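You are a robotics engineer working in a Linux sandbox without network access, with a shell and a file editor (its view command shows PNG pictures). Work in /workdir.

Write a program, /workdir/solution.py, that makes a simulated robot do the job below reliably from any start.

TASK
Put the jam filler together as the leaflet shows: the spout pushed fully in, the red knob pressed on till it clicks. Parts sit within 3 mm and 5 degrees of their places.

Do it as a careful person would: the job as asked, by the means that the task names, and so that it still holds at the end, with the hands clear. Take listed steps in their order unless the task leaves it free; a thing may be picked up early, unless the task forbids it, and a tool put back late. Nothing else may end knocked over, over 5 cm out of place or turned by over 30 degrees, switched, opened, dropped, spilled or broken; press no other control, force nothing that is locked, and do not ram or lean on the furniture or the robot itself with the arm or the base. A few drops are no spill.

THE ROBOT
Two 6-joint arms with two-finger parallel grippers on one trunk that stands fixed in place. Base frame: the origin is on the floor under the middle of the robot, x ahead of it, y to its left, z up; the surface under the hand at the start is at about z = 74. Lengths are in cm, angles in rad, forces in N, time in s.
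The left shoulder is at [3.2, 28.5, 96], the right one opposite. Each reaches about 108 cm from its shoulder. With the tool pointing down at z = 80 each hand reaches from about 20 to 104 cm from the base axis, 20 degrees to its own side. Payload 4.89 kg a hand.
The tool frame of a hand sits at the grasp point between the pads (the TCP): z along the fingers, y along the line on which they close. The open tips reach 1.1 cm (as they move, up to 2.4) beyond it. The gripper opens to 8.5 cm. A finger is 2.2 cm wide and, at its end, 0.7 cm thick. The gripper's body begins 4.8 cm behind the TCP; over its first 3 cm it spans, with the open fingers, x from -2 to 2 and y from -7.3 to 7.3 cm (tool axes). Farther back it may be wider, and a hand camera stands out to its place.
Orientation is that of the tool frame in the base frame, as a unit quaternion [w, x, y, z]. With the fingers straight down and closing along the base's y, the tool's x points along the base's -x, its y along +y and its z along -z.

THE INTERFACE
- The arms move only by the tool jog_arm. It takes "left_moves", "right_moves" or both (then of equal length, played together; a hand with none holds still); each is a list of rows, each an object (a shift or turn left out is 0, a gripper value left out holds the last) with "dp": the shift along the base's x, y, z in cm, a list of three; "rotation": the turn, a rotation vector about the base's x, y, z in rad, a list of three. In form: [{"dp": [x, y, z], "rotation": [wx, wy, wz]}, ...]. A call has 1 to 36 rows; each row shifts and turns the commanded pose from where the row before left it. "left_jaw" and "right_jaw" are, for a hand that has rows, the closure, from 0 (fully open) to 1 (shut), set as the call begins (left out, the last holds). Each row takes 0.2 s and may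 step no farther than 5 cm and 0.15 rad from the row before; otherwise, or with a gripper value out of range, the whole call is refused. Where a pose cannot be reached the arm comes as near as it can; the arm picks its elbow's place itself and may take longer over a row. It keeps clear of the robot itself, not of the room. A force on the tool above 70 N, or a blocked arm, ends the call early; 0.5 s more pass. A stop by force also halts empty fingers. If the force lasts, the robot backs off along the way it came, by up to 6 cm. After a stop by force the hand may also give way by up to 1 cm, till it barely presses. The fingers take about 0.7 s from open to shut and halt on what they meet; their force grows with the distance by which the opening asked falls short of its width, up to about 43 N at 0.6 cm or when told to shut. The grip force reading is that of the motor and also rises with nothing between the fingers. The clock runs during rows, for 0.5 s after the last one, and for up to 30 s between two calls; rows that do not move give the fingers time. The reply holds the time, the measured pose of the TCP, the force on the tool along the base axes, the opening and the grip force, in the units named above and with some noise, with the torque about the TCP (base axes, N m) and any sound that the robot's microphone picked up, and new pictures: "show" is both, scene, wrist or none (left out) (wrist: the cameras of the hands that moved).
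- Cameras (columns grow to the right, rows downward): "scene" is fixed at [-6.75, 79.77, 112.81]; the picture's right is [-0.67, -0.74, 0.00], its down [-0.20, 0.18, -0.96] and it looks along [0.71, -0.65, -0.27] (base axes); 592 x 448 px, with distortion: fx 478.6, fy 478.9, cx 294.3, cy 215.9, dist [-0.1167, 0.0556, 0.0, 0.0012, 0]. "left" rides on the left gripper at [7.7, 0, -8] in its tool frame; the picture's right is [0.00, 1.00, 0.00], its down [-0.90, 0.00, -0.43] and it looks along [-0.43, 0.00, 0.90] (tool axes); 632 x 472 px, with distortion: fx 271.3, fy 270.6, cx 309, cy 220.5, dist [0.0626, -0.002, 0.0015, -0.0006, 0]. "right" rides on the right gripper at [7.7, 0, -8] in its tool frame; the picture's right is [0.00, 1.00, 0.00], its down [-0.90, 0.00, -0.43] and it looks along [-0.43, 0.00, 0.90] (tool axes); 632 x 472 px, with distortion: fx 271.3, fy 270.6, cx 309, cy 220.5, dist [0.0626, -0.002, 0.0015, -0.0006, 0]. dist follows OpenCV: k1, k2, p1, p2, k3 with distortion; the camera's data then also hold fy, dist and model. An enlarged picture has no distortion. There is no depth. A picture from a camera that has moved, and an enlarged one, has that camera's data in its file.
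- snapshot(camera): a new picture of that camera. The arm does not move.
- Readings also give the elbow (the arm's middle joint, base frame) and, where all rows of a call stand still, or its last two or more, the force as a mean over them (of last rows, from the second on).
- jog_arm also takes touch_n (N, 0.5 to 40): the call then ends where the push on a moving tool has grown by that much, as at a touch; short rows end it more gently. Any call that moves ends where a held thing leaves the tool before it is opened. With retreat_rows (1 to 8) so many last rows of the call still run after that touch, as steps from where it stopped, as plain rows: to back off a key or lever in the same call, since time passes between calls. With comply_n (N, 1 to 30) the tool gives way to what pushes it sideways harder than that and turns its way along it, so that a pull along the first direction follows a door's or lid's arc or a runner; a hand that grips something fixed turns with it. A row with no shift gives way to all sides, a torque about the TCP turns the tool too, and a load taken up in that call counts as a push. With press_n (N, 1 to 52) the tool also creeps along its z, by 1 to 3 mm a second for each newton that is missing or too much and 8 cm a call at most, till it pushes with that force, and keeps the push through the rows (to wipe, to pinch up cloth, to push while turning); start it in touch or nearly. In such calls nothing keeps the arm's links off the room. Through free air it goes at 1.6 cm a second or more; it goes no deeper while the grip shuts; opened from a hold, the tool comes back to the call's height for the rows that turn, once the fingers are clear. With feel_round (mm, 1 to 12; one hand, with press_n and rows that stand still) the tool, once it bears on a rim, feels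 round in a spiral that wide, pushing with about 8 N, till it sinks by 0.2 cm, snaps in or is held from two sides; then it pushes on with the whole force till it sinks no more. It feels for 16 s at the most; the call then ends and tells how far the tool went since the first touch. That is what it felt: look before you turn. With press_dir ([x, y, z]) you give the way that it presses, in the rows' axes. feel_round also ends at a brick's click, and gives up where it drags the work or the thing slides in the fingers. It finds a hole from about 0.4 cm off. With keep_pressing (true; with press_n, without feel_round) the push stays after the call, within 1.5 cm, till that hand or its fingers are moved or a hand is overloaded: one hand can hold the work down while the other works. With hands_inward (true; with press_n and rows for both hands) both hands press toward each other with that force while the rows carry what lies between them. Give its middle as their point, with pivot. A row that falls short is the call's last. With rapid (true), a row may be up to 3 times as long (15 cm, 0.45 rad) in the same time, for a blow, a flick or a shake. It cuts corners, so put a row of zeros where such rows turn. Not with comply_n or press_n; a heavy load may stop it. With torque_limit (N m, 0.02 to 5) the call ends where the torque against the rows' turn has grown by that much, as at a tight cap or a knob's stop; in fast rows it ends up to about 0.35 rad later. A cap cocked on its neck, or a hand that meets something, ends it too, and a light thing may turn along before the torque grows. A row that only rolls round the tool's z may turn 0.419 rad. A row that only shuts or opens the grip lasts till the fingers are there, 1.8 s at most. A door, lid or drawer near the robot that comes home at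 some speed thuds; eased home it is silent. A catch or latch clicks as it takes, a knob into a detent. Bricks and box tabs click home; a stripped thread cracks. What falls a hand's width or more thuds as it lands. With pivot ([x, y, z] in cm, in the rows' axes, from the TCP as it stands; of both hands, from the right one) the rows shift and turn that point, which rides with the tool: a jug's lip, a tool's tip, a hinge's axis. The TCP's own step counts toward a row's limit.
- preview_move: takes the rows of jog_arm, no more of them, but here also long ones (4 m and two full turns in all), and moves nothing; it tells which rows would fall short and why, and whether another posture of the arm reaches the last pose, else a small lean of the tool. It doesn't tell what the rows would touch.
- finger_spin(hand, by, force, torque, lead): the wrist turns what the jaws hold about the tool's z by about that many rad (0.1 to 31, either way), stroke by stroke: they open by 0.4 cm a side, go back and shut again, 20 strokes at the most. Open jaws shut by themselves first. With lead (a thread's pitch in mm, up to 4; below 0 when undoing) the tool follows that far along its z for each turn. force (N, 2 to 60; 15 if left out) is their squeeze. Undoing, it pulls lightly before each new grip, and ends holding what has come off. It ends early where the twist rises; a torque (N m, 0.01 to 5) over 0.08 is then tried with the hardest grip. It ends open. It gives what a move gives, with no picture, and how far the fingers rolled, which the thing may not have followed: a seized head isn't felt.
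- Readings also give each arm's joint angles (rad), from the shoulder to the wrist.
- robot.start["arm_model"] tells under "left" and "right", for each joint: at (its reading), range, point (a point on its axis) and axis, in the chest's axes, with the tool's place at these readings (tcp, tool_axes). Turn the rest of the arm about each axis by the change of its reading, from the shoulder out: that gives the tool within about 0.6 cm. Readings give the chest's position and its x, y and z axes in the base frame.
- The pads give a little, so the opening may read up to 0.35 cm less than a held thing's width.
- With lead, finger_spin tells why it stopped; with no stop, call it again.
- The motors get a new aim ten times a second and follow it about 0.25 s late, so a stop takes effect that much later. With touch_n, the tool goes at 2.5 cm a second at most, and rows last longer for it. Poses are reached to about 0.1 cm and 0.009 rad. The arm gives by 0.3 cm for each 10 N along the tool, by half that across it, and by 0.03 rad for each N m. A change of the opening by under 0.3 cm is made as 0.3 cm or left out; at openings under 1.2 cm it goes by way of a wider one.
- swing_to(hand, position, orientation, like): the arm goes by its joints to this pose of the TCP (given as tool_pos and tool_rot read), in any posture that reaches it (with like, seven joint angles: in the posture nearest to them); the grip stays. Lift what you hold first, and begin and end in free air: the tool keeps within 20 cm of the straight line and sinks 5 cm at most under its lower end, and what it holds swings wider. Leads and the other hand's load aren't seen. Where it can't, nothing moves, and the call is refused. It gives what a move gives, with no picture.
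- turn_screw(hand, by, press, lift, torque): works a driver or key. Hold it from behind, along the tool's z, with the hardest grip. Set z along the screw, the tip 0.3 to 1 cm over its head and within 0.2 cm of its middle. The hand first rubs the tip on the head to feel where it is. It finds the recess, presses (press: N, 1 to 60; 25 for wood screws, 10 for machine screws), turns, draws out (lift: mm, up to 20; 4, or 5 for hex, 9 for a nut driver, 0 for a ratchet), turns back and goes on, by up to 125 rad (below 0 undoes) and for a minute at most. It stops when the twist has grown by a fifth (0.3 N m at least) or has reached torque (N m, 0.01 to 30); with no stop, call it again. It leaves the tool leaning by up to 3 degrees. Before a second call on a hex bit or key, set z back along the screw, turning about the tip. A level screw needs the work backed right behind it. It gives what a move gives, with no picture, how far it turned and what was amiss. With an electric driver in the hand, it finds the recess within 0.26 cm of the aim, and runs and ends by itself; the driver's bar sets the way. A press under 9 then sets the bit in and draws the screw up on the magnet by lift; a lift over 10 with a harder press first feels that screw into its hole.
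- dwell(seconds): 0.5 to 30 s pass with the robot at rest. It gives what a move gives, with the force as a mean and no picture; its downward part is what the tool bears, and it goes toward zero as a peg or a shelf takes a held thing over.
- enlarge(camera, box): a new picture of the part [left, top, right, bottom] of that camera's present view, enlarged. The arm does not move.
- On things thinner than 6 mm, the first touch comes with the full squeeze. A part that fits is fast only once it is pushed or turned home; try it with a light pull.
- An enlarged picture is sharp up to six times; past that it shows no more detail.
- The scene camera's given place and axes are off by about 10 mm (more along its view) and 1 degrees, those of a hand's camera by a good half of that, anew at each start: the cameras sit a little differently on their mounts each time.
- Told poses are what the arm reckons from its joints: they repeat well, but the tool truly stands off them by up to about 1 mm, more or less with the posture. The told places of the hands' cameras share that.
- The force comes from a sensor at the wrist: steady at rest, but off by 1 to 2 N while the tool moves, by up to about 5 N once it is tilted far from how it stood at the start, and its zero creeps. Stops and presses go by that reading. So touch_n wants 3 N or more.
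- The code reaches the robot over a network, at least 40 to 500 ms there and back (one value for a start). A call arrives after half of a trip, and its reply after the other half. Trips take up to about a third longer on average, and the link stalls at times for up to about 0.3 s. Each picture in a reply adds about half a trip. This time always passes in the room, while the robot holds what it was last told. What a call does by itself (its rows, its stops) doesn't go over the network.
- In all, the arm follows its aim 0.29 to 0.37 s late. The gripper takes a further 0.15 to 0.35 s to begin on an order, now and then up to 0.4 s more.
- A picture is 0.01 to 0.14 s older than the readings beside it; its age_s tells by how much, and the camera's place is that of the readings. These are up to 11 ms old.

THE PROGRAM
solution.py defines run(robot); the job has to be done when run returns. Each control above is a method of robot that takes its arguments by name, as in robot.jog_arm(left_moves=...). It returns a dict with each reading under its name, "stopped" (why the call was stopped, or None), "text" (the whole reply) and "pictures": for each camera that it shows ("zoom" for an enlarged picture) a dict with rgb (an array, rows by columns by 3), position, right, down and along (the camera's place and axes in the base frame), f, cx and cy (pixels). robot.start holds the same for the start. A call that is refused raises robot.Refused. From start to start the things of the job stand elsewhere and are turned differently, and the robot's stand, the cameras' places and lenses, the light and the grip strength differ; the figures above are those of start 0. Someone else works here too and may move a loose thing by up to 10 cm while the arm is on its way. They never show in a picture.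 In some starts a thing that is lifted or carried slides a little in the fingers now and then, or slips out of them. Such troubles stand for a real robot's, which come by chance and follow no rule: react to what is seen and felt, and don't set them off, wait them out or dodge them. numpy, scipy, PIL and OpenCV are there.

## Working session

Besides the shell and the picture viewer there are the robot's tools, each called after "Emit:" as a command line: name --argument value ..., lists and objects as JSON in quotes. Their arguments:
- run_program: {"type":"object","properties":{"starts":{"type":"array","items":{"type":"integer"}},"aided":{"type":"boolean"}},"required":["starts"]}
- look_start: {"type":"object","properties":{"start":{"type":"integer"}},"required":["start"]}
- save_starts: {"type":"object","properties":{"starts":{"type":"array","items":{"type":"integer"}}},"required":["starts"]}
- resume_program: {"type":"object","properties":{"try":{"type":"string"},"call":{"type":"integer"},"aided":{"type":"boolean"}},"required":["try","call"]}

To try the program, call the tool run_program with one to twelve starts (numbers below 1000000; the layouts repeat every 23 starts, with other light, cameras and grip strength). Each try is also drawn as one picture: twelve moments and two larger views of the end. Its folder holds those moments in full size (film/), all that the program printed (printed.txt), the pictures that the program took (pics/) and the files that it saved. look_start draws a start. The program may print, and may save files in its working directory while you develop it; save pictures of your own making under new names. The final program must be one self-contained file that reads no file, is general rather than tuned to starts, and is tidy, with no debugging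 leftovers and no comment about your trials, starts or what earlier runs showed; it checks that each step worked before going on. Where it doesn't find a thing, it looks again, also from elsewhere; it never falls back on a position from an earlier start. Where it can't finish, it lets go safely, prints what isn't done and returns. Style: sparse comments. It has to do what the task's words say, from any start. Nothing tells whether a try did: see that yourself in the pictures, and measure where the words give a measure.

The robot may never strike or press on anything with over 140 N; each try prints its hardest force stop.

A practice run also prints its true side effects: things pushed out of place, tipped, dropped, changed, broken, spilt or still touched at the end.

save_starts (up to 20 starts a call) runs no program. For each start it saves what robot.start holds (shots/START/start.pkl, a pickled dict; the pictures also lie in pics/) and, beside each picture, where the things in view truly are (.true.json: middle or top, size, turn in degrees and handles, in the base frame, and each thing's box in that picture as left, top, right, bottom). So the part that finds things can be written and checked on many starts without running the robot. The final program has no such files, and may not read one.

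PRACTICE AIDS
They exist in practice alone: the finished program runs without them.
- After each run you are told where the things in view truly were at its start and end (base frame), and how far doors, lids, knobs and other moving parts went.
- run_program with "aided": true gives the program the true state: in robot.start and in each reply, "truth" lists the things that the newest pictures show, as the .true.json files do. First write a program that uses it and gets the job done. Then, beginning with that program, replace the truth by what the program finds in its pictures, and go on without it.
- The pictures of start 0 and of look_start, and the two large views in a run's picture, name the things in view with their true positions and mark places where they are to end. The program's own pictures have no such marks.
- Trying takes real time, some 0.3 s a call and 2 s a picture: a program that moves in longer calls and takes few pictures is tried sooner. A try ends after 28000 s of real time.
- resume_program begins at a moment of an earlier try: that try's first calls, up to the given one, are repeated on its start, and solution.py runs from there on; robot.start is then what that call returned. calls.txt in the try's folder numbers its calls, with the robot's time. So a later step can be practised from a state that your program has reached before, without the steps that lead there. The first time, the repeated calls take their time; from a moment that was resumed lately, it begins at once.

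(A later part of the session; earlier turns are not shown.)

View /tmp/a.png

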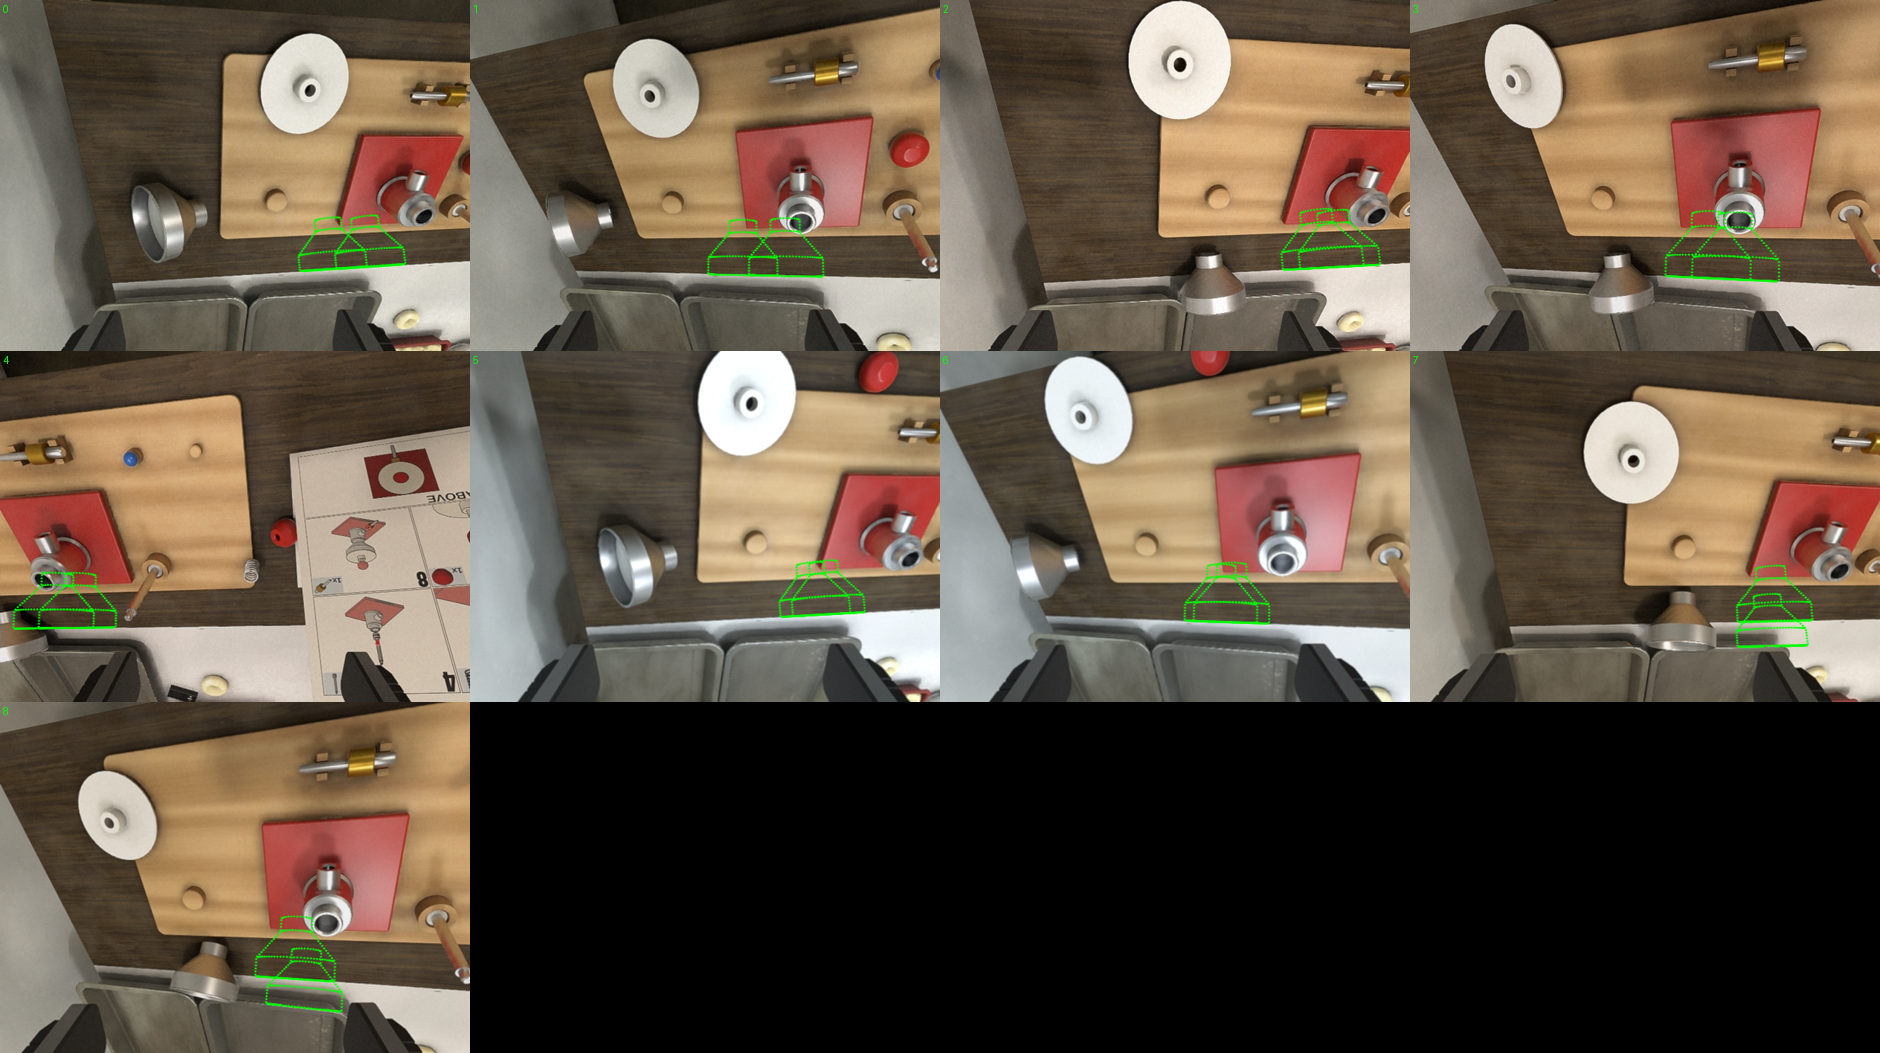

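```bash
cd /workdir/dev; wc -l p*.py; cat p1_geom.py p2_view.py
```

```text
  248 p1_geom.py
  194 p2_view.py
  101 p3_things.py
  109 p4_robot.py
  179 p5_hand.py
  158 p6_find.py
  989 total
import functools
import itertools

import cv2
import numpy as np
from scipy.optimize import least_squares
from scipy.spatial.transform import Rotation

X, Y, Z = np.eye(3)
RNG = np.random.default_rng(0)


# ---------------------------------------------------------------- geometry

def vec(*values):
    return np.array(values, float)


def unit(v):
    return v / np.maximum(np.linalg.norm(v, axis=-1, keepdims=True), 1e-9)


def length(v):
    return np.linalg.norm(v, axis=-1)


def rotation(w):
    return Rotation.from_rotvec(w).as_matrix()


def turn(axis, degrees):
    return rotation(np.radians(degrees) * axis)


def rotvec(R):
    return Rotation.from_matrix(R).as_rotvec()


def angle(a, b):
    return np.degrees(np.arccos(np.clip(unit(a) @ unit(b), -1, 1)))


def frame(position=(0, 0, 0), R=np.eye(3)):
    T = np.eye(4)
    T[:3, :3], T[:3, 3] = R, position
    return T


def bases(z, x):
    """Rotations whose z is as given and whose x is as near as can be."""
    z = unit(z)
    y = unit(np.cross(z, x))
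    return np.stack([np.cross(y, z), y, z], -1)


def along(position, axis):
    return frame(position, bases(axis, X if abs(unit(axis)[0]) < 0.9 else Z))


def inverse(T):
    return frame(-T[:3, :3].T @ T[:3, 3], T[:3, :3].T)


def apply(T, points):
    return np.asarray(points, float) @ T[:3, :3].T + T[:3, 3]


def carry(frames, points):
    """The points as placed by each of several frames."""
    return points @ frames[:, :3, :3].transpose(0, 2, 1) + frames[:, None, :3, 3]


def shifted(T, d):
    T = np.array(T)
    T[..., :3, 3] += d
    return T


def nudged(T, d, centre):
    """T shifted by d[:3] and turned by d[3:] about centre."""
    R = rotation(d[3:])
    return frame(centre + d[:3] + R @ (T[:3, 3] - centre), R @ T[:3, :3])


def difference(T, T0):
    return np.r_[T[:3, 3] - T0[:3, 3], rotvec(T[:3, :3] @ T0[:3, :3].T)]


def line_points(a, b, step):
    n = max(1, int(round(length(b - a) / step)))
    return a + np.outer((np.arange(n) + 0.5) / n, b - a), np.tile(unit(b - a), (n, 1))


class Lathe:
    """A solid of revolution about z; its (radius, height) outline runs up the outside."""
    CELL, RIM = 0.02, 1.5

    def __init__(self, outline, crease=20):
        self.outline = p = np.array(outline, float)
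        self.side = np.roll(p, -1, 0) - p
        self.normal = unit(self.side[:, ::-1] * (1, -1))
        self.real = p[:, 0] + np.roll(p[:, 0], -1) > 0
        self.sharp = (self.normal * np.roll(self.normal, 1, 0)).sum(1) < np.cos(np.radians(crease))
        self.low = vec(0, p[:, 1].min() - self.RIM)
        self.high = p.max(0) + self.RIM
        self.centre = vec(0, 0, (p[:, 1].min() + p[:, 1].max()) / 2)
        self.half = vec(p[:, 0].max(), p[:, 0].max(), np.ptp(p[:, 1]) / 2)
        self.radius = np.hypot(p[:, 0], p[:, 1] - self.centre[2]).max()

    def table(self):
        r, h = np.meshgrid(*(np.arange(a, b + 2 * self.CELL, self.CELL)
                             for a, b in zip(self.low, self.high)), indexing="ij")
        r = r + 1e-6
        near, inside = np.full(r.shape, np.inf), np.zeros(r.shape, bool)
        for (r0, h0), (dr, dh) in zip(self.outline[self.real], self.side[self.real]):
            t = np.clip(((r - r0) * dr + (h - h0) * dh) / (dr * dr + dh * dh), 0, 1)
            near = np.minimum(near, np.hypot(r - r0 - t * dr, h - h0 - t * dh))
            if dh:
                inside ^= ((h0 > h) != (h0 + dh > h)) & (r < r0 + (h - h0) * dr / dh)
        return np.where(inside, -near, near).astype(np.float32)

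    def distance(self, p):
        r, h = np.hypot(p[..., 0], p[..., 1]), p[..., 2]
        rc, hc = np.minimum(r, self.high[0]), np.clip(h, self.low[1], self.high[1])
        i, j = (rc / self.CELL + 0.5).astype(int), ((hc - self.low[1]) / self.CELL + 0.5).astype(int)
        return self.table[i, j] + np.hypot(r - rc, h - hc)

    def edges(self, eye, step):
        """Points and tangents of the creases and the outline, as seen from eye."""
        found = []
        rho, phi = np.hypot(eye[0], eye[1]) + 1e-9, np.arctan2(eye[1], eye[0])
        for i, (r, h) in enumerate(self.outline):
            if r > 0:
                n = max(10, int(2 * np.pi * r / step))
                a = (np.arange(n) + 0.37 * i) * 2 * np.pi / n
                if not self.sharp[i]:
                    sight = np.column_stack([rho * np.cos(a - phi) - r, np.full(n, eye[2] - h)])
                    a = a[(sight @ self.normal[i]) * (sight @ self.normal[i - 1]) < 0]
                c, s = np.cos(a), np.sin(a)
                found.append((np.column_stack([r * c, r * s, h + 0 * a]), np.column_stack([-s, c, 0 * a])))
            (nr, nh), (dr, dh) = self.normal[i], self.side[i]
            if self.real[i] and nr > 0.05:
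                k = (nr * r - nh * (eye[2] - h)) / (nr * rho)
                for a in (phi + np.arccos(k), phi - np.arccos(k)) if abs(k) < 1 else ():
                    out = vec(np.cos(a), np.sin(a), 0)
                    found.append(line_points(out * r + Z * h, out * (r + dr) + Z * (h + dh), step))
        return [np.vstack(part) for part in zip(*found)]

    def surface(self, step):
        rings = np.vstack([np.vstack([p, line_points(p, p + s, step)[0]]) if length(s) > step else p
                           for p, s in zip(self.outline[self.real], self.side[self.real])])
        points = []
        for r, h in rings:
            a = np.linspace(0, 2 * np.pi, max(1, int(2 * np.pi * r / step + 0.9)), endpoint=False)
            points.append(np.column_stack([r * np.cos(a), r * np.sin(a), h + 0 * a]))
        return np.vstack(points)


class Block:
    """A box between two corners; its drawn edges stop short of the rounded corners."""

    def __init__(self, low, high, corner=0.0):
        self.low, self.high, self.corner = vec(*low), vec(*high), corner
        self.centre, self.half = (self.low + self.high) / 2, (self.high - self.low) / 2
        self.radius = length(self.half)

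    def distance(self, p):
        q = np.abs(p - self.centre) - self.half
        return length(np.maximum(q, 0)) + np.minimum(q.max(-1), 0)

    def grid(self, step, inset=0.0):
        reach = np.maximum(self.half - inset, 0)
        axes = [np.linspace(-r, r, 1 + int(np.ceil(2 * r / step - 0.1))) for r in reach]
        return self.centre + np.array(list(itertools.product(*axes)))

    def edges(self, eye, step):
        found = []
        for k, u, v in itertools.product(range(2 if self.corner else 3), (-1, 1), (-1, 1)):
            middle = self.centre + np.roll((0, u, v), k) * self.half
            reach = np.eye(3)[k] * (self.half[k] - self.corner)
            found.append(line_points(middle - reach, middle + reach, 2 * step))
        return [np.vstack(part) for part in zip(*found)]


class Body:
    """Shapes at fixed places in one frame."""

    def __init__(self, *shapes):
        self.shapes = [s if isinstance(s, tuple) else (s, np.eye(4)) for s in shapes]
        self.into = [inverse(T) for _, T in self.shapes]
        self.centre = apply(self.shapes[0][1], self.shapes[0][0].centre)
        self.radius = max(length(apply(T, s.centre) - self.centre) + s.radius for s, T in self.shapes)

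    def distance(self, p):
        return np.min([s.distance(apply(T, p)) for (s, _), T in zip(self.shapes, self.into)], 0)

    def edges(self, eye, step):
        found = []
        for (shape, T), into in zip(self.shapes, self.into):
            points, tangents = shape.edges(apply(into, eye), step)
            found.append((apply(T, points), tangents @ T[:3, :3].T))
        return [np.vstack(part) for part in zip(*found)]


def hidden(shape, points, eye, depth=0.025):
    """Which sight lines from the points to the eye pass through the shape."""
    ray = unit(eye - points)
    middle = ((shape.centre - points) * ray).sum(1)
    half = np.sqrt(np.maximum(shape.radius ** 2 - ((shape.centre - points) ** 2).sum(1) + middle ** 2, 0))
    t, end = np.maximum(middle - half, 0.06), np.minimum(middle + half, length(eye - points) - 1)
    blocked = np.zeros(len(points), bool)
    live = np.flatnonzero(t < end)
    while len(live):
        ahead = t[live, None] + np.arange(4) * 0.08
        d = shape.distance(points[live, None] + ahead[..., None] * ray[live, None])
        blocked[live] = d.min(1) < -depth
        t[live] = ahead[:, -1] + np.maximum(0.7 * d[:, -1], 0.1)
        live = live[~blocked[live] & (t[live] < end[live])]
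    return blocked


class Coil:
    """A helical wire along z whose ends are closed."""

    def __init__(self, radius, wire, height, turns, dead):
        self.r, self.wire, self.turns, self.dead = radius, wire, turns, dead
        self.rise = height - 2 * wire
        self.centre, self.radius = vec(0, 0, height / 2), np.hypot(radius + wire, height / 2)
        self.spacing = 2.6 * self.radius

    def height(self, turns):
        return self.wire + self.rise * np.clip((turns - self.dead) / (self.turns - 2 * self.dead), 0, 1)

    def distance(self, p):
        turns = np.arctan2(p[..., 1], p[..., 0])[..., None] / (2 * np.pi) + np.arange(int(self.turns) + 2)
        gap = np.abs(p[..., 2:] - self.height(turns)) + 9 * ((turns < 0) | (turns > self.turns))
        return np.hypot(np.hypot(p[..., 0], p[..., 1]) - self.r, gap.min(-1)) - self.wire

    def edges(self, eye, step):
        turns = np.arange(0, self.turns, step / (2 * np.pi * self.r))
        a = 2 * np.pi * turns
        line = np.column_stack([self.r * np.cos(a), self.r * np.sin(a), self.height(turns)])
        ahead = np.column_stack([self.r * np.cos(a + 0.01), self.r * np.sin(a + 0.01),
                                 self.height(turns + 0.005 / np.pi)])
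        tangents = unit(ahead - line)
        side = self.wire * unit(np.cross(tangents, eye - line))
        return np.vstack([line + side, line - side]), np.vstack([tangents, tangents])


# ---------------------------------------------------------------- pictures and edge fitting

class View:
    """An enlarged picture, its camera and the things that may block its sight."""

    def __init__(self, picture, mount=np.eye(4), blinds=()):
        self.rgb = np.ascontiguousarray(picture["rgb"])
        self.f, self.c = picture["f"], vec(picture["cx"], picture["cy"])
        self.told = self.camera(picture)
        self.size = vec(*self.rgb.shape[1::-1])
        self.blinds, self.screens = list(blinds), []
        self.remount(mount)
        smooth = cv2.GaussianBlur(self.rgb.astype(np.float32), (0, 0), 0.9)
        gx, gy = (cv2.Scharr(smooth, -1, *d, scale=1 / 32) for d in ((1, 0), (0, 1)))
        self.tensor = np.dstack([(a * b).sum(2) for a, b in ((gx, gx), (gx, gy), (gy, gy))])
        self.grain = max(1.0, np.sqrt(np.percentile(self.tensor[..., 0] + self.tensor[..., 2], 40)))

    @staticmethod
    def camera(picture):
        axes = np.column_stack([picture["right"], picture["down"], picture["along"]])
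        return frame(picture["position"], rotation(rotvec(axes)))

    def remount(self, mount):
        self.T = self.told @ mount
        self.eye, self.R = self.T[:3, 3], self.T[:3, :3]

    def project(self, points):
        q = (points - self.eye) @ self.R
        return q[..., :2] / np.maximum(q[..., 2:], 1e-3) * self.f + self.c

    def ray(self, pixels):
        q = (np.asarray(pixels, float) - self.c) / self.f
        return unit(np.concatenate([q, np.ones_like(q[..., :1])], -1) @ self.R.T)

    def on_level(self, pixels, z):
        ray = self.ray(pixels)
        return self.eye + ray * (z - self.eye[2]) / np.minimum(ray[..., 2:], -1e-3)

    def scale(self, point):
        """Pixels per cm at a point."""
        return self.f / max((point - self.eye) @ self.R[:, 2], 1.0)

    def sees(self, points, margin=3):
        uv = self.project(points)
        ok = ((uv > margin) & (uv < self.size - margin - 1)).all(1)
        for shape, T in self.blinds + self.screens:
            into = inverse(T)
            ok[ok] = ~hidden(shape, apply(into, points[ok]), apply(into, self.eye))
        return ok

    def outline(self, shape, T, step):
        """The visible edge points of a shape, their pixels, and their normals in the picture."""
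        eye = apply(inverse(T), self.eye)
        points, tangents = shape.edges(eye, step)
        keep = ~hidden(shape, points, eye)
        points, tangents = apply(T, points[keep]), tangents[keep] @ T[:3, :3].T
        keep = self.sees(points) & (np.abs((unit(points - self.eye) * tangents).sum(1)) < 0.97)
        points, tangents = points[keep], tangents[keep]
        uv = self.project(points)
        return points, uv, unit(self.project(points + 0.01 * tangents) - uv)[:, ::-1] * (1, -1)

    def sample(self, image, uv):
        return cv2.remap(image, uv.astype(np.float32), None, cv2.INTER_LINEAR)

    def busy(self):
        """How clearly each pixel lies on an edge, from 0 to 1."""
        excess = np.maximum(np.sqrt(self.tensor[..., 0] + self.tensor[..., 2]) / self.grain - 1.8, 0)
        return excess / (excess + 2)

    def directions(self, blur):
        """The edges' normals as double-angle vectors, blurred."""
        xx, xy, yy = np.moveaxis(self.tensor, 2, 0)
        field = np.dstack([xx - yy, 2 * xy]) * (self.busy / (xx + yy + 1e-6))[..., None]
        return cv2.GaussianBlur(field, (0, 0), blur) * np.hypot(blur, 2)

    def crossings(self, uv, normals, reach):
        """Strength and exact offset of the picture's edges along each normal, for each pixel."""
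        offsets = np.arange(-reach - 1, reach + 2)
        J = self.sample(self.tensor, uv[:, None] + offsets[:, None] * normals[:, None])
        nx, ny = normals[:, :1], normals[:, 1:]
        energy = np.maximum(J[..., 0] * nx * nx + 2 * J[..., 1] * nx * ny + J[..., 2] * ny * ny, 0)
        aligned = np.clip((energy / (J[..., 0] + J[..., 2] + 1e-6) - 0.72) / 0.18, 0, 1)[:, 1:-1]
        m = np.sqrt(energy) / self.grain
        a, b, c = m[:, :-2], m[:, 1:-1], m[:, 2:]
        excess = np.maximum(b - 1.2, 0)
        strength = ((b >= a) & (b > c)) * aligned * excess / (excess + 1.0)
        return strength, offsets[1:-1] + np.clip(0.5 * (a - c) / np.minimum(a - 2 * b + c, -1e-6), -0.5, 0.5)

    def slopes(self, points, normals, centre):
        """Pixels that each point moves along its normal for a shift, and a turn about centre."""
        q = (points - self.eye) @ self.R
        n = normals * self.f / q[:, 2:]
        g = np.column_stack([n, -(n * q[:, :2]).sum(1) / q[:, 2]]) @ self.R.T
        return np.hstack([g, np.cross(points - centre, g)])


def widen(strength, sigma):
    out = strength.copy()
    for k in range(1, min(int(2.3 * sigma) + 1, strength.shape[1])):
        w = np.exp(-0.5 * (k / sigma) ** 2)
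        np.maximum(out[:, k:], w * strength[:, :-k], out=out[:, k:])
        np.maximum(out[:, :-k], w * strength[:, k:], out=out[:, :-k])
    return out


class Fit:
    """The pose near T at which a shape's edges best meet those of the views.

    The columns of freedom are the shifts and turns (about the shape's centre) that may be
    expected. The score is the share of the edges that are met, beyond chance.
    """

    def __init__(self, shape, T, views, freedom, search=True, points=260):
        self.shape, self.T, self.views, self.freedom = shape, T, views, freedom
        self.score, self.scores, self.count, self.information = 0.0, [], 0, np.zeros((6, 6))
        self.moved = np.zeros(freedom.shape[1])
        self.step = getattr(shape, "spacing", shape.radius) * 26 / points
        for scale in (1.0, 0.3) if search else ():
            self.search(scale)
        for sigma in (1.6, 1.0):
            self.polish(sigma)

    @property
    def centre(self):
        return apply(self.T, self.shape.centre)

    def move(self, d):
        self.T = nudged(self.T, self.freedom @ d, self.centre)
        self.moved += d

    def measure(self, scale):
        traces = [(v, *v.outline(self.shape, self.T, self.step)) for v in self.views]
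        traces = [t for t in traces if len(t[1]) >= 8]
        if not traces:
            return None
        J = np.vstack([v.slopes(p, n, self.centre) for v, p, _, n in traces])
        spread = scale * length(J @ self.freedom)
        reach = int(np.clip(2.5 * spread.max(), 9, 90))
        strength, offset = zip(*(v.crossings(uv, n, reach) for v, _, uv, n in traces))
        return J, np.vstack(strength), np.vstack(offset), spread.mean(), [len(s) for s in strength]

    def search(self, scale):
        data = self.measure(scale)
        if data is None:
            return
        J, strength, _, spread, _ = data
        J = (J @ self.freedom).astype(np.float32)
        rows, width = np.arange(len(J)) * strength.shape[1], strength.shape[1]
        cloud = RNG.normal(size=(700, J.shape[1])) * scale
        cloud[0] = 0
        for stage in range(6):
            sigma = max(1.1, 0.22 * spread * 0.62 ** stage)
            table = widen(strength, sigma)
            table -= 0.7 * cv2.blur(table, (2 * int(4 * sigma) + 1, 1))
            table[:, [0, -1]] = 0
            index = np.clip((cloud.astype(np.float32) @ J.T + width / 2).astype(np.int32), 0, width - 1)
            merit = table.ravel()[index + rows].mean(1) - 0.002 * ((cloud + self.moved) ** 2).sum(1)
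            best = cloud[np.argsort(-merit)[:30]]
            stir = (best[RNG.integers(30, size=320)] - best[RNG.integers(30, size=320)]) * 0.45
            stir += RNG.normal(size=stir.shape) * 0.12 * scale * 0.62 ** stage
            cloud = np.vstack([best, best[RNG.integers(30, size=320) ** 2 // 30] + stir])
        self.move(best[0])

    def polish(self, sigma):
        data = self.measure(0)
        if data is None:
            self.score, self.scores, self.count = 0.0, [], 0
            return
        J, strength, offset, _, counts = data
        A, d = J @ self.freedom, np.zeros(len(self.moved))
        for _ in range(8):
            miss = offset - (A @ d)[:, None]
            pull = strength * np.exp(-0.5 * (miss / sigma) ** 2)
            pick = np.arange(len(A)), pull.argmax(1)
            w = pull[pick]
            H = A.T @ (A * w[:, None]) + np.eye(len(d))
            d += np.linalg.solve(H, A.T @ (w * miss[pick]) - self.moved - d)
        self.move(d)
        chance = widen(strength, sigma).mean(1)
        met = (w - chance) / (1 - chance)
        self.score, self.count = met.mean(), len(met)
        self.scores = [part.mean() for part in np.split(met, np.cumsum(counts)[:-1])]
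        self.information = J.T @ (J * w[:, None])


def freedom(shift, tilt=0.0, spin=0.0, axis=Z):
    """Expected shifts (cm, along the base axes), tilt of an axis and spin about it (degrees)."""
    B = np.zeros((6, 6))
    B[:3, :3] = np.diag(np.broadcast_to(shift, 3))
    B[3:, 3:] = along((0, 0, 0), axis)[:3, :3] * np.radians([tilt, tilt, spin])
    return B[:, B.any(0)]
```

```bash
cd /workdir/dev; cat p3_things.py p4_robot.py
```

```text
# ---------------------------------------------------------------- the things of the job

def cylinder(radius, low, high):
    return Lathe([(0, low), (radius, low), (radius, high), (0, high)])


# Parts have z along their axis, from the end that is fitted first; the ball has its middle at 0.
SHAPES = {
    "ball": Lathe([(0.8 * np.sin(a) * (a < 3.1), -0.8 * np.cos(a)) for a in np.linspace(0, np.pi, 19)]),
    "spring": Lathe([(0.85, 0), (1.05, 0), (1.05, 3.2), (0.85, 3.2)]),
    "plunger": Lathe([(0, 0), (0.9, 0), (1.03, 0.15), (1.03, 2), (0.6, 2), (0.6, 11.4), (0.4, 11.4),
                      (0.4, 12.48), (0.28, 12.6), (0, 12.6)]),
    "hopper": Lathe([(1.65, 0), (2.06, 0), (2.06, 1.8), (5.12, 5.5), (5.12, 8), (4.84, 8), (4.84, 5.5),
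                     (1.65, 1.75)]),
    "cover": Lathe([(0.65, 0), (4.6, 0), (4.6, 0.7), (5.3, 0.7), (5.3, 1), (1.3, 1), (1.3, 2.7), (1.2, 2.8),
                    (0.65, 2.8)]),
    "knob": Lathe([(0.55, 0), (1.09, 0), (1.52, 0.6), (1.8, 1.12), (1.8, 2.1), (1.6, 2.53), (0.82, 3.1),
                   (0, 3.1), (0, 1.3), (0.42, 1.3), (0.42, 0.15)], crease=44),
    "spout": Lathe([(0, 0), (0.45, 0), (0.6, 0.17), (0.6, 1.8), (1.05, 1.8), (1.15, 1.9), (1.15, 3.9),
                    (1.05, 4), (0.42, 4), (0.42, 7.9), (0.3, 8.4), (0, 8.4)]),
}
LOOKS = {**SHAPES, "spring": Coil(0.97, 0.075, 3.2, 7, 0.85)}
RESTS = {"ball": (0,), "spring": (0, 90), "plunger": (88, 0), "hopper": (0, 61, 38, 180), "cover": (0, 160),
         "knob": (0, 137, 90, 180), "spout": (90,)}
SKINS = {name: shape.surface(0.25 + shape.radius / 8) for name, shape in SHAPES.items()}

# The pump's and the board's frames lie on the board's top, on the pump's axis; the port faces -x.
PORT = along((0, 0, 4.7), -X)
BARREL = Body(
    Lathe([(0, 1.5), (2.9, 1.5), (2.9, 1.88), (2.6, 2.2), (2.6, 6.8), (2.4, 7), (1.6, 7), (1.6, 8.45),
           (1.45, 8.6), (1.25, 8.6), (1.1, 8.45), (1.1, 3.6), (0, 3.6)]),
    (Lathe([(0, 2), (1.2, 2), (1.2, 4.67), (0.8, 4.67), (0.62, 4.48), (0.62, 2.7), (0, 2.7)]), PORT))
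PLATE = Block((-8.5, -7.5, 0.3), (5.5, 7.5, 1.45), 0.4)
PUMP = Body(*BARREL.shapes, PLATE)
BOARD = Body(
    Block((-17, -26, -1.2), (8, 26, 0), 1.0),
    (cylinder(1.5, 0, 1.3), frame((1, -18, 0))),
    (cylinder(0.75, 0, 1.3), frame((-11.5, 20, 0))),
    (cylinder(0.9, 0, 1.2), frame((-12, 13, 0))),
    (Lathe([(1.2, 0), (1.9, 0), (1.9, 2.2), (1.2, 2.2)]), frame((3, 12, 0))),
    Block((-14.75, 3.95, 0), (-12.25, 4.85, 2.15)),
    Block((-14.7, -1.45, 0), (-12.3, -0.55, 2.15)))
HOLDERS = {"ball": frame((-12, 13, 1.8)), "plunger": frame((3, 12, 0)), "spout": along((-13.5, 5.3, 2), -Y)}
SEATS = {"ball": frame(3.6 * Z), "spring": frame(3.6 * Z), "plunger": frame(6.8 * Z), "hopper": frame(7 * Z),
         "cover": frame(14.3 * Z), "knob": frame(18.2 * Z), "spout": PORT @ frame(2.9 * Z)}
STAND = Body(*PUMP.shapes, *BOARD.shapes)
SURFACE = 74.0
TABLE = Block((-21, -44, -40), (90, 110, -1.2))
TRAYS = Block((18.3, -47, -2), (60, 4.5, 3.4))
SURROUNDS = Body(TABLE, TRAYS, Block((23, 4.5, -2), (60, 110, 7)), Block((-150, -80, -80), (90, -54.5, 150)))
UNSEEN = Block((-21, -44, 0), (22, 40, 13))
LEAFLET = Body((Block((0, -21, 0), (0.3, 21, 30.4)), frame((-9.65, 0, 0.3), turn(Y, 30.5))),
               Block((-9.65, -21, 0), (9.65, 21, 0.3)))
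LEAFLET_SOLID = Body(*LEAFLET.shapes, Block((-3, -16, 0), (9.6, 16, 11)), Block((1, -16, 11), (6.5, 16, 20)))


def clearance(obstacles, points, radii=0.0, enough=3.0):
    """The least gap between the obstacles and each row of spheres, up to enough."""
    flat = points.reshape(-1, 3)
    radii = np.broadcast_to(radii, points.shape[:-1]).ravel()
    gap = np.full(len(flat), enough)
    low, high = flat - radii[:, None] - enough, flat + radii[:, None] + enough
    for body, T in obstacles:
        for shape, place in getattr(body, "shapes", [(body, np.eye(4))]):
            place = T @ place
            centre, half = apply(place, shape.centre), np.abs(place[:3, :3]) @ shape.half
            near = np.flatnonzero(low[:, 2] < centre[2] + half[2])
            near = near[((low[near] < centre + half) & (high[near] > centre - half)).all(1)]
            if len(near):
                gap[near] = np.minimum(gap[near], shape.distance(apply(inverse(place), flat[near])) - radii[near])
    return gap.reshape(points.shape[:-1]).min(-1)


class Room:
    """Where everything was last seen."""

    def __init__(self):
        self.board = self.pump = self.leaflet = None
        self.parts = {}
        self.surveyed = False

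    def obstacles(self, skip=()):
        known = [(SURROUNDS, self.board), (BOARD, self.board), (PUMP, self.pump), (LEAFLET_SOLID, self.leaflet)]
        if not self.surveyed:
            known.append((UNSEEN, self.board))
        known += [(SHAPES[name], T) for name, T in self.parts.items() if name not in skip]
        return [(shape, T) for shape, T in known if T is not None]

    def blinds(self, skip=()):
        known = [(BOARD, self.board), (PUMP, self.pump), (LEAFLET, self.leaflet)]
        known += [(SHAPES[name], T) for name, T in self.parts.items() if name not in skip and name != "spring"]
        return [(shape, T) for shape, T in known if T is not None and not (shape is PUMP and "pump" in skip)]

    def in_sight(self, points, eye, skip=()):
        seen = np.ones(len(points), bool)
        for shape, T in self.blinds(skip):
            into = inverse(T)
            seen &= ~hidden(shape, apply(into, points), apply(into, eye), 0.08)
        return seen


# ---------------------------------------------------------------- the robot's shape and joints

DOWN = np.diag([-1.0, 1, -1])
WIDE = 8.52
CAMERA = frame((8.2, 0, -9.6), turn(Y, -25.4))
HAND_CENTRES = np.array([(0, 0, -0.5), (0, 3.5, -4), (0, -3.5, -4), (0, 3, -8.5), (0, -3, -8.5), (8.2, 0, -9.6),
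                         (-4, 0, -10), (0, 0, -13), (0, 0, -17)])
HAND_RADII = vec(3.2, 4, 4, 4.3, 4.3, 2.8, 3, 4.3, 4.3)


def fingertip(opening):
    """How far the fingertips reach beyond the TCP."""
    return np.sqrt(5.75 ** 2 - (opening / 2 - 0.56) ** 2) - 3.3


def closure(opening):
    return float(np.clip(1 - opening / WIDE, 0, 1))


def link(a, b, thickness, width):
    a, b = vec(0, *a), vec(0, *b)
    z = unit(b - a)
    box = Block((-width / 2, -thickness / 2, -0.4), (width / 2, thickness / 2, length(b - a) + 0.4))
    return box, frame(a, np.column_stack([X, np.cross(z, X), z]))


@functools.lru_cache(None)
def gripper(opening):
    """The gripper's body in the tool frame, and spheres that fill it."""
    y, tip = opening / 2, fingertip(opening)
    swing = 0.7 - np.arcsin((y - 0.56) / 5.75)
    knee = (3.06 + 3.21 * np.cos(swing - 0.19), -8.35 + 3.21 * np.sin(swing - 0.19))
    pad = Block((-1.1, y, tip - 3.85), (1.1, y + 0.72, tip))
    finger = [(Block((-0.75, y + 0.7, tip - 3.9), (0.75, y + 1.42, tip - 0.6)), np.eye(4)),
              link((y + 0.9, tip - 4.3), (y + 2.77, tip - 5.1), 1.4, 2.8),
              link((y + 0.76, tip - 4.6), (1.32, -7.75), 1.3, 3.9),
              link((y + 2.77, tip - 5.1), knee, 1.3, 2.0)]
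    other = frame(R=turn(Z, 180))
    boxes = finger + [(box, other @ T) for box, T in finger] + [
        (Block((-1.7, -2.0, -8), (1.7, 2.0, -5)), np.eye(4)),
        (Block((-2, -4.2, -10.8), (2, 4.2, -6.8)), np.eye(4)),
        (Block((-5.7, -1.5, -12.2), (-3.2, 1.5, -8.2)), np.eye(4)),
        (Block((-1.5, -1.6, -1.5), (1.5, 1.6, 1.5)), CAMERA)]
    spheres = [(pad.grid(0.72), 0.0), (apply(other, pad.grid(0.72)), 0.0), (vec(5.5, 0, -11.4)[None], 1.4),
               (np.outer(np.arange(-13, -29, -2.5), Z), 4.5)]
    for box, T in boxes:
        r = box.half.min()
        spheres.append((apply(T, box.grid(1.5 * r, 0.8 * r)), 1.15 * r))
    body = Body((pad, np.eye(4)), (pad, other), *boxes[:-1])
    return body, np.vstack([p for p, _ in spheres]), np.concatenate([np.full(len(p), r) for p, r in spheres])


class Arm:
    """Kinematics with the elbow up and the wrist unflipped; the left arm mirrors the right."""
    UPPER, FORE, ASIDE, WRIST, TOOL = 42.5, 39.2, 13.35, 10.0, 24.2
    LOW = vec(-1.0, -1.0, 0.22, -1.0, 0.2, -2.95)
    HIGH = vec(1.6, 1.8, 2.7, 4.6, 2.8, 2.95)
    LEVER = vec(85, 85, 55, 28, 25, 9)
    RADII = np.r_[np.full(7, 6.8), np.full(9, 5.4), np.full(5, 5.0)]

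    def __init__(self, side, start):
        self.mirror = vec(1, -1, 1) if side == "left" else vec(1, 1, 1)
        self.base = np.add(start["chest position"], start["arm_model"][side]["point"][0])

    def joints(self, T):
        """The joint angles for each tool pose, and whether they are in range."""
        x, z = T[:, :3, 0] * self.mirror, T[:, :3, 2] * self.mirror
        centre = (T[:, :3, 3] - self.base) * self.mirror - self.TOOL * z
        pan = np.arctan2(centre[:, 1], centre[:, 0]) - np.arcsin(np.minimum(self.ASIDE / length(centre[:, :2]), 1))
        ahead = np.column_stack([np.cos(pan), np.sin(pan), 0 * pan])
        bend = np.arccos(np.clip((z * np.cross(Z, ahead)).sum(1), -1, 1))
        pitch = np.arctan2((z * ahead).sum(1), -z[:, 2])
        u = -np.cos(pitch)[:, None] * ahead - np.sin(pitch)[:, None] * Z
        wrist = centre + self.WRIST * u
        r, h = (wrist * ahead).sum(1), wrist[:, 2]
        cosine = (r * r + h * h - self.UPPER ** 2 - self.FORE ** 2) / (2 * self.UPPER * self.FORE)
        elbow = np.arccos(np.clip(cosine, -1, 1))
        lift = np.arctan2(r, h) - np.arctan2(self.FORE * np.sin(elbow), self.UPPER + self.FORE * np.cos(elbow))
        roll = np.arctan2((x * np.cross(z, u)).sum(1), (x * u).sum(1))
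        q = np.column_stack([pan, lift, elbow, lift + elbow + pitch, bend, roll])
        return q, ((q > self.LOW) & (q < self.HIGH)).all(1)

    @classmethod
    def strain(cls, q):
        """A price for postures near the ends of the joints' ranges."""
        return (np.clip(1 - np.minimum(q - cls.LOW, cls.HIGH - q) / 0.35, 0, 1) ** 2).sum(-1)

    def place(self, q):
        """The tool poses for rows of joint angles, and the centres of spheres along the links."""
        pan, lift, elbow, nod, bend, roll = q.T[:, :, None]
        ahead = np.cos(pan) * X + np.sin(pan) * Y
        aside = np.cross(Z, ahead)
        pitch = nod - lift - elbow
        knee = self.UPPER * (np.sin(lift) * ahead + np.cos(lift) * Z)
        wrist = knee + self.FORE * (np.sin(lift + elbow) * ahead + np.cos(lift + elbow) * Z)
        u = -np.cos(pitch) * ahead - np.sin(pitch) * Z
        z = np.cos(bend) * aside + np.sin(bend) * (np.sin(pitch) * ahead - np.cos(pitch) * Z)
        x = np.cos(roll) * u + np.sin(roll) * np.cross(z, u)
        corner = wrist + self.ASIDE * aside
        T = np.tile(np.eye(4), (len(q), 1, 1))
        T[:, :3, 0], T[:, :3, 2] = x * self.mirror, z * self.mirror
        T[:, :3, 1] = np.cross(T[:, :3, 2], T[:, :3, 0])
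        T[:, :3, 3] = (corner - self.WRIST * u + self.TOOL * z) * self.mirror + self.base
        links = [knee * k + 13.8 * aside for k in (0.4, 0.6, 0.8, 1)] + [knee + k * aside for k in (-1, 6, 16)]
        links += [knee + (wrist - knee) * k + 0.7 * aside for k in np.linspace(0.15, 1, 8)] + [wrist - 1.5 * aside]
        links += [wrist + 4.5 * aside, wrist + 9 * aside, corner + 2 * u, corner - 2 * u, corner - 6 * u]
        return T, np.stack(links, 1) * self.mirror + self.base
```

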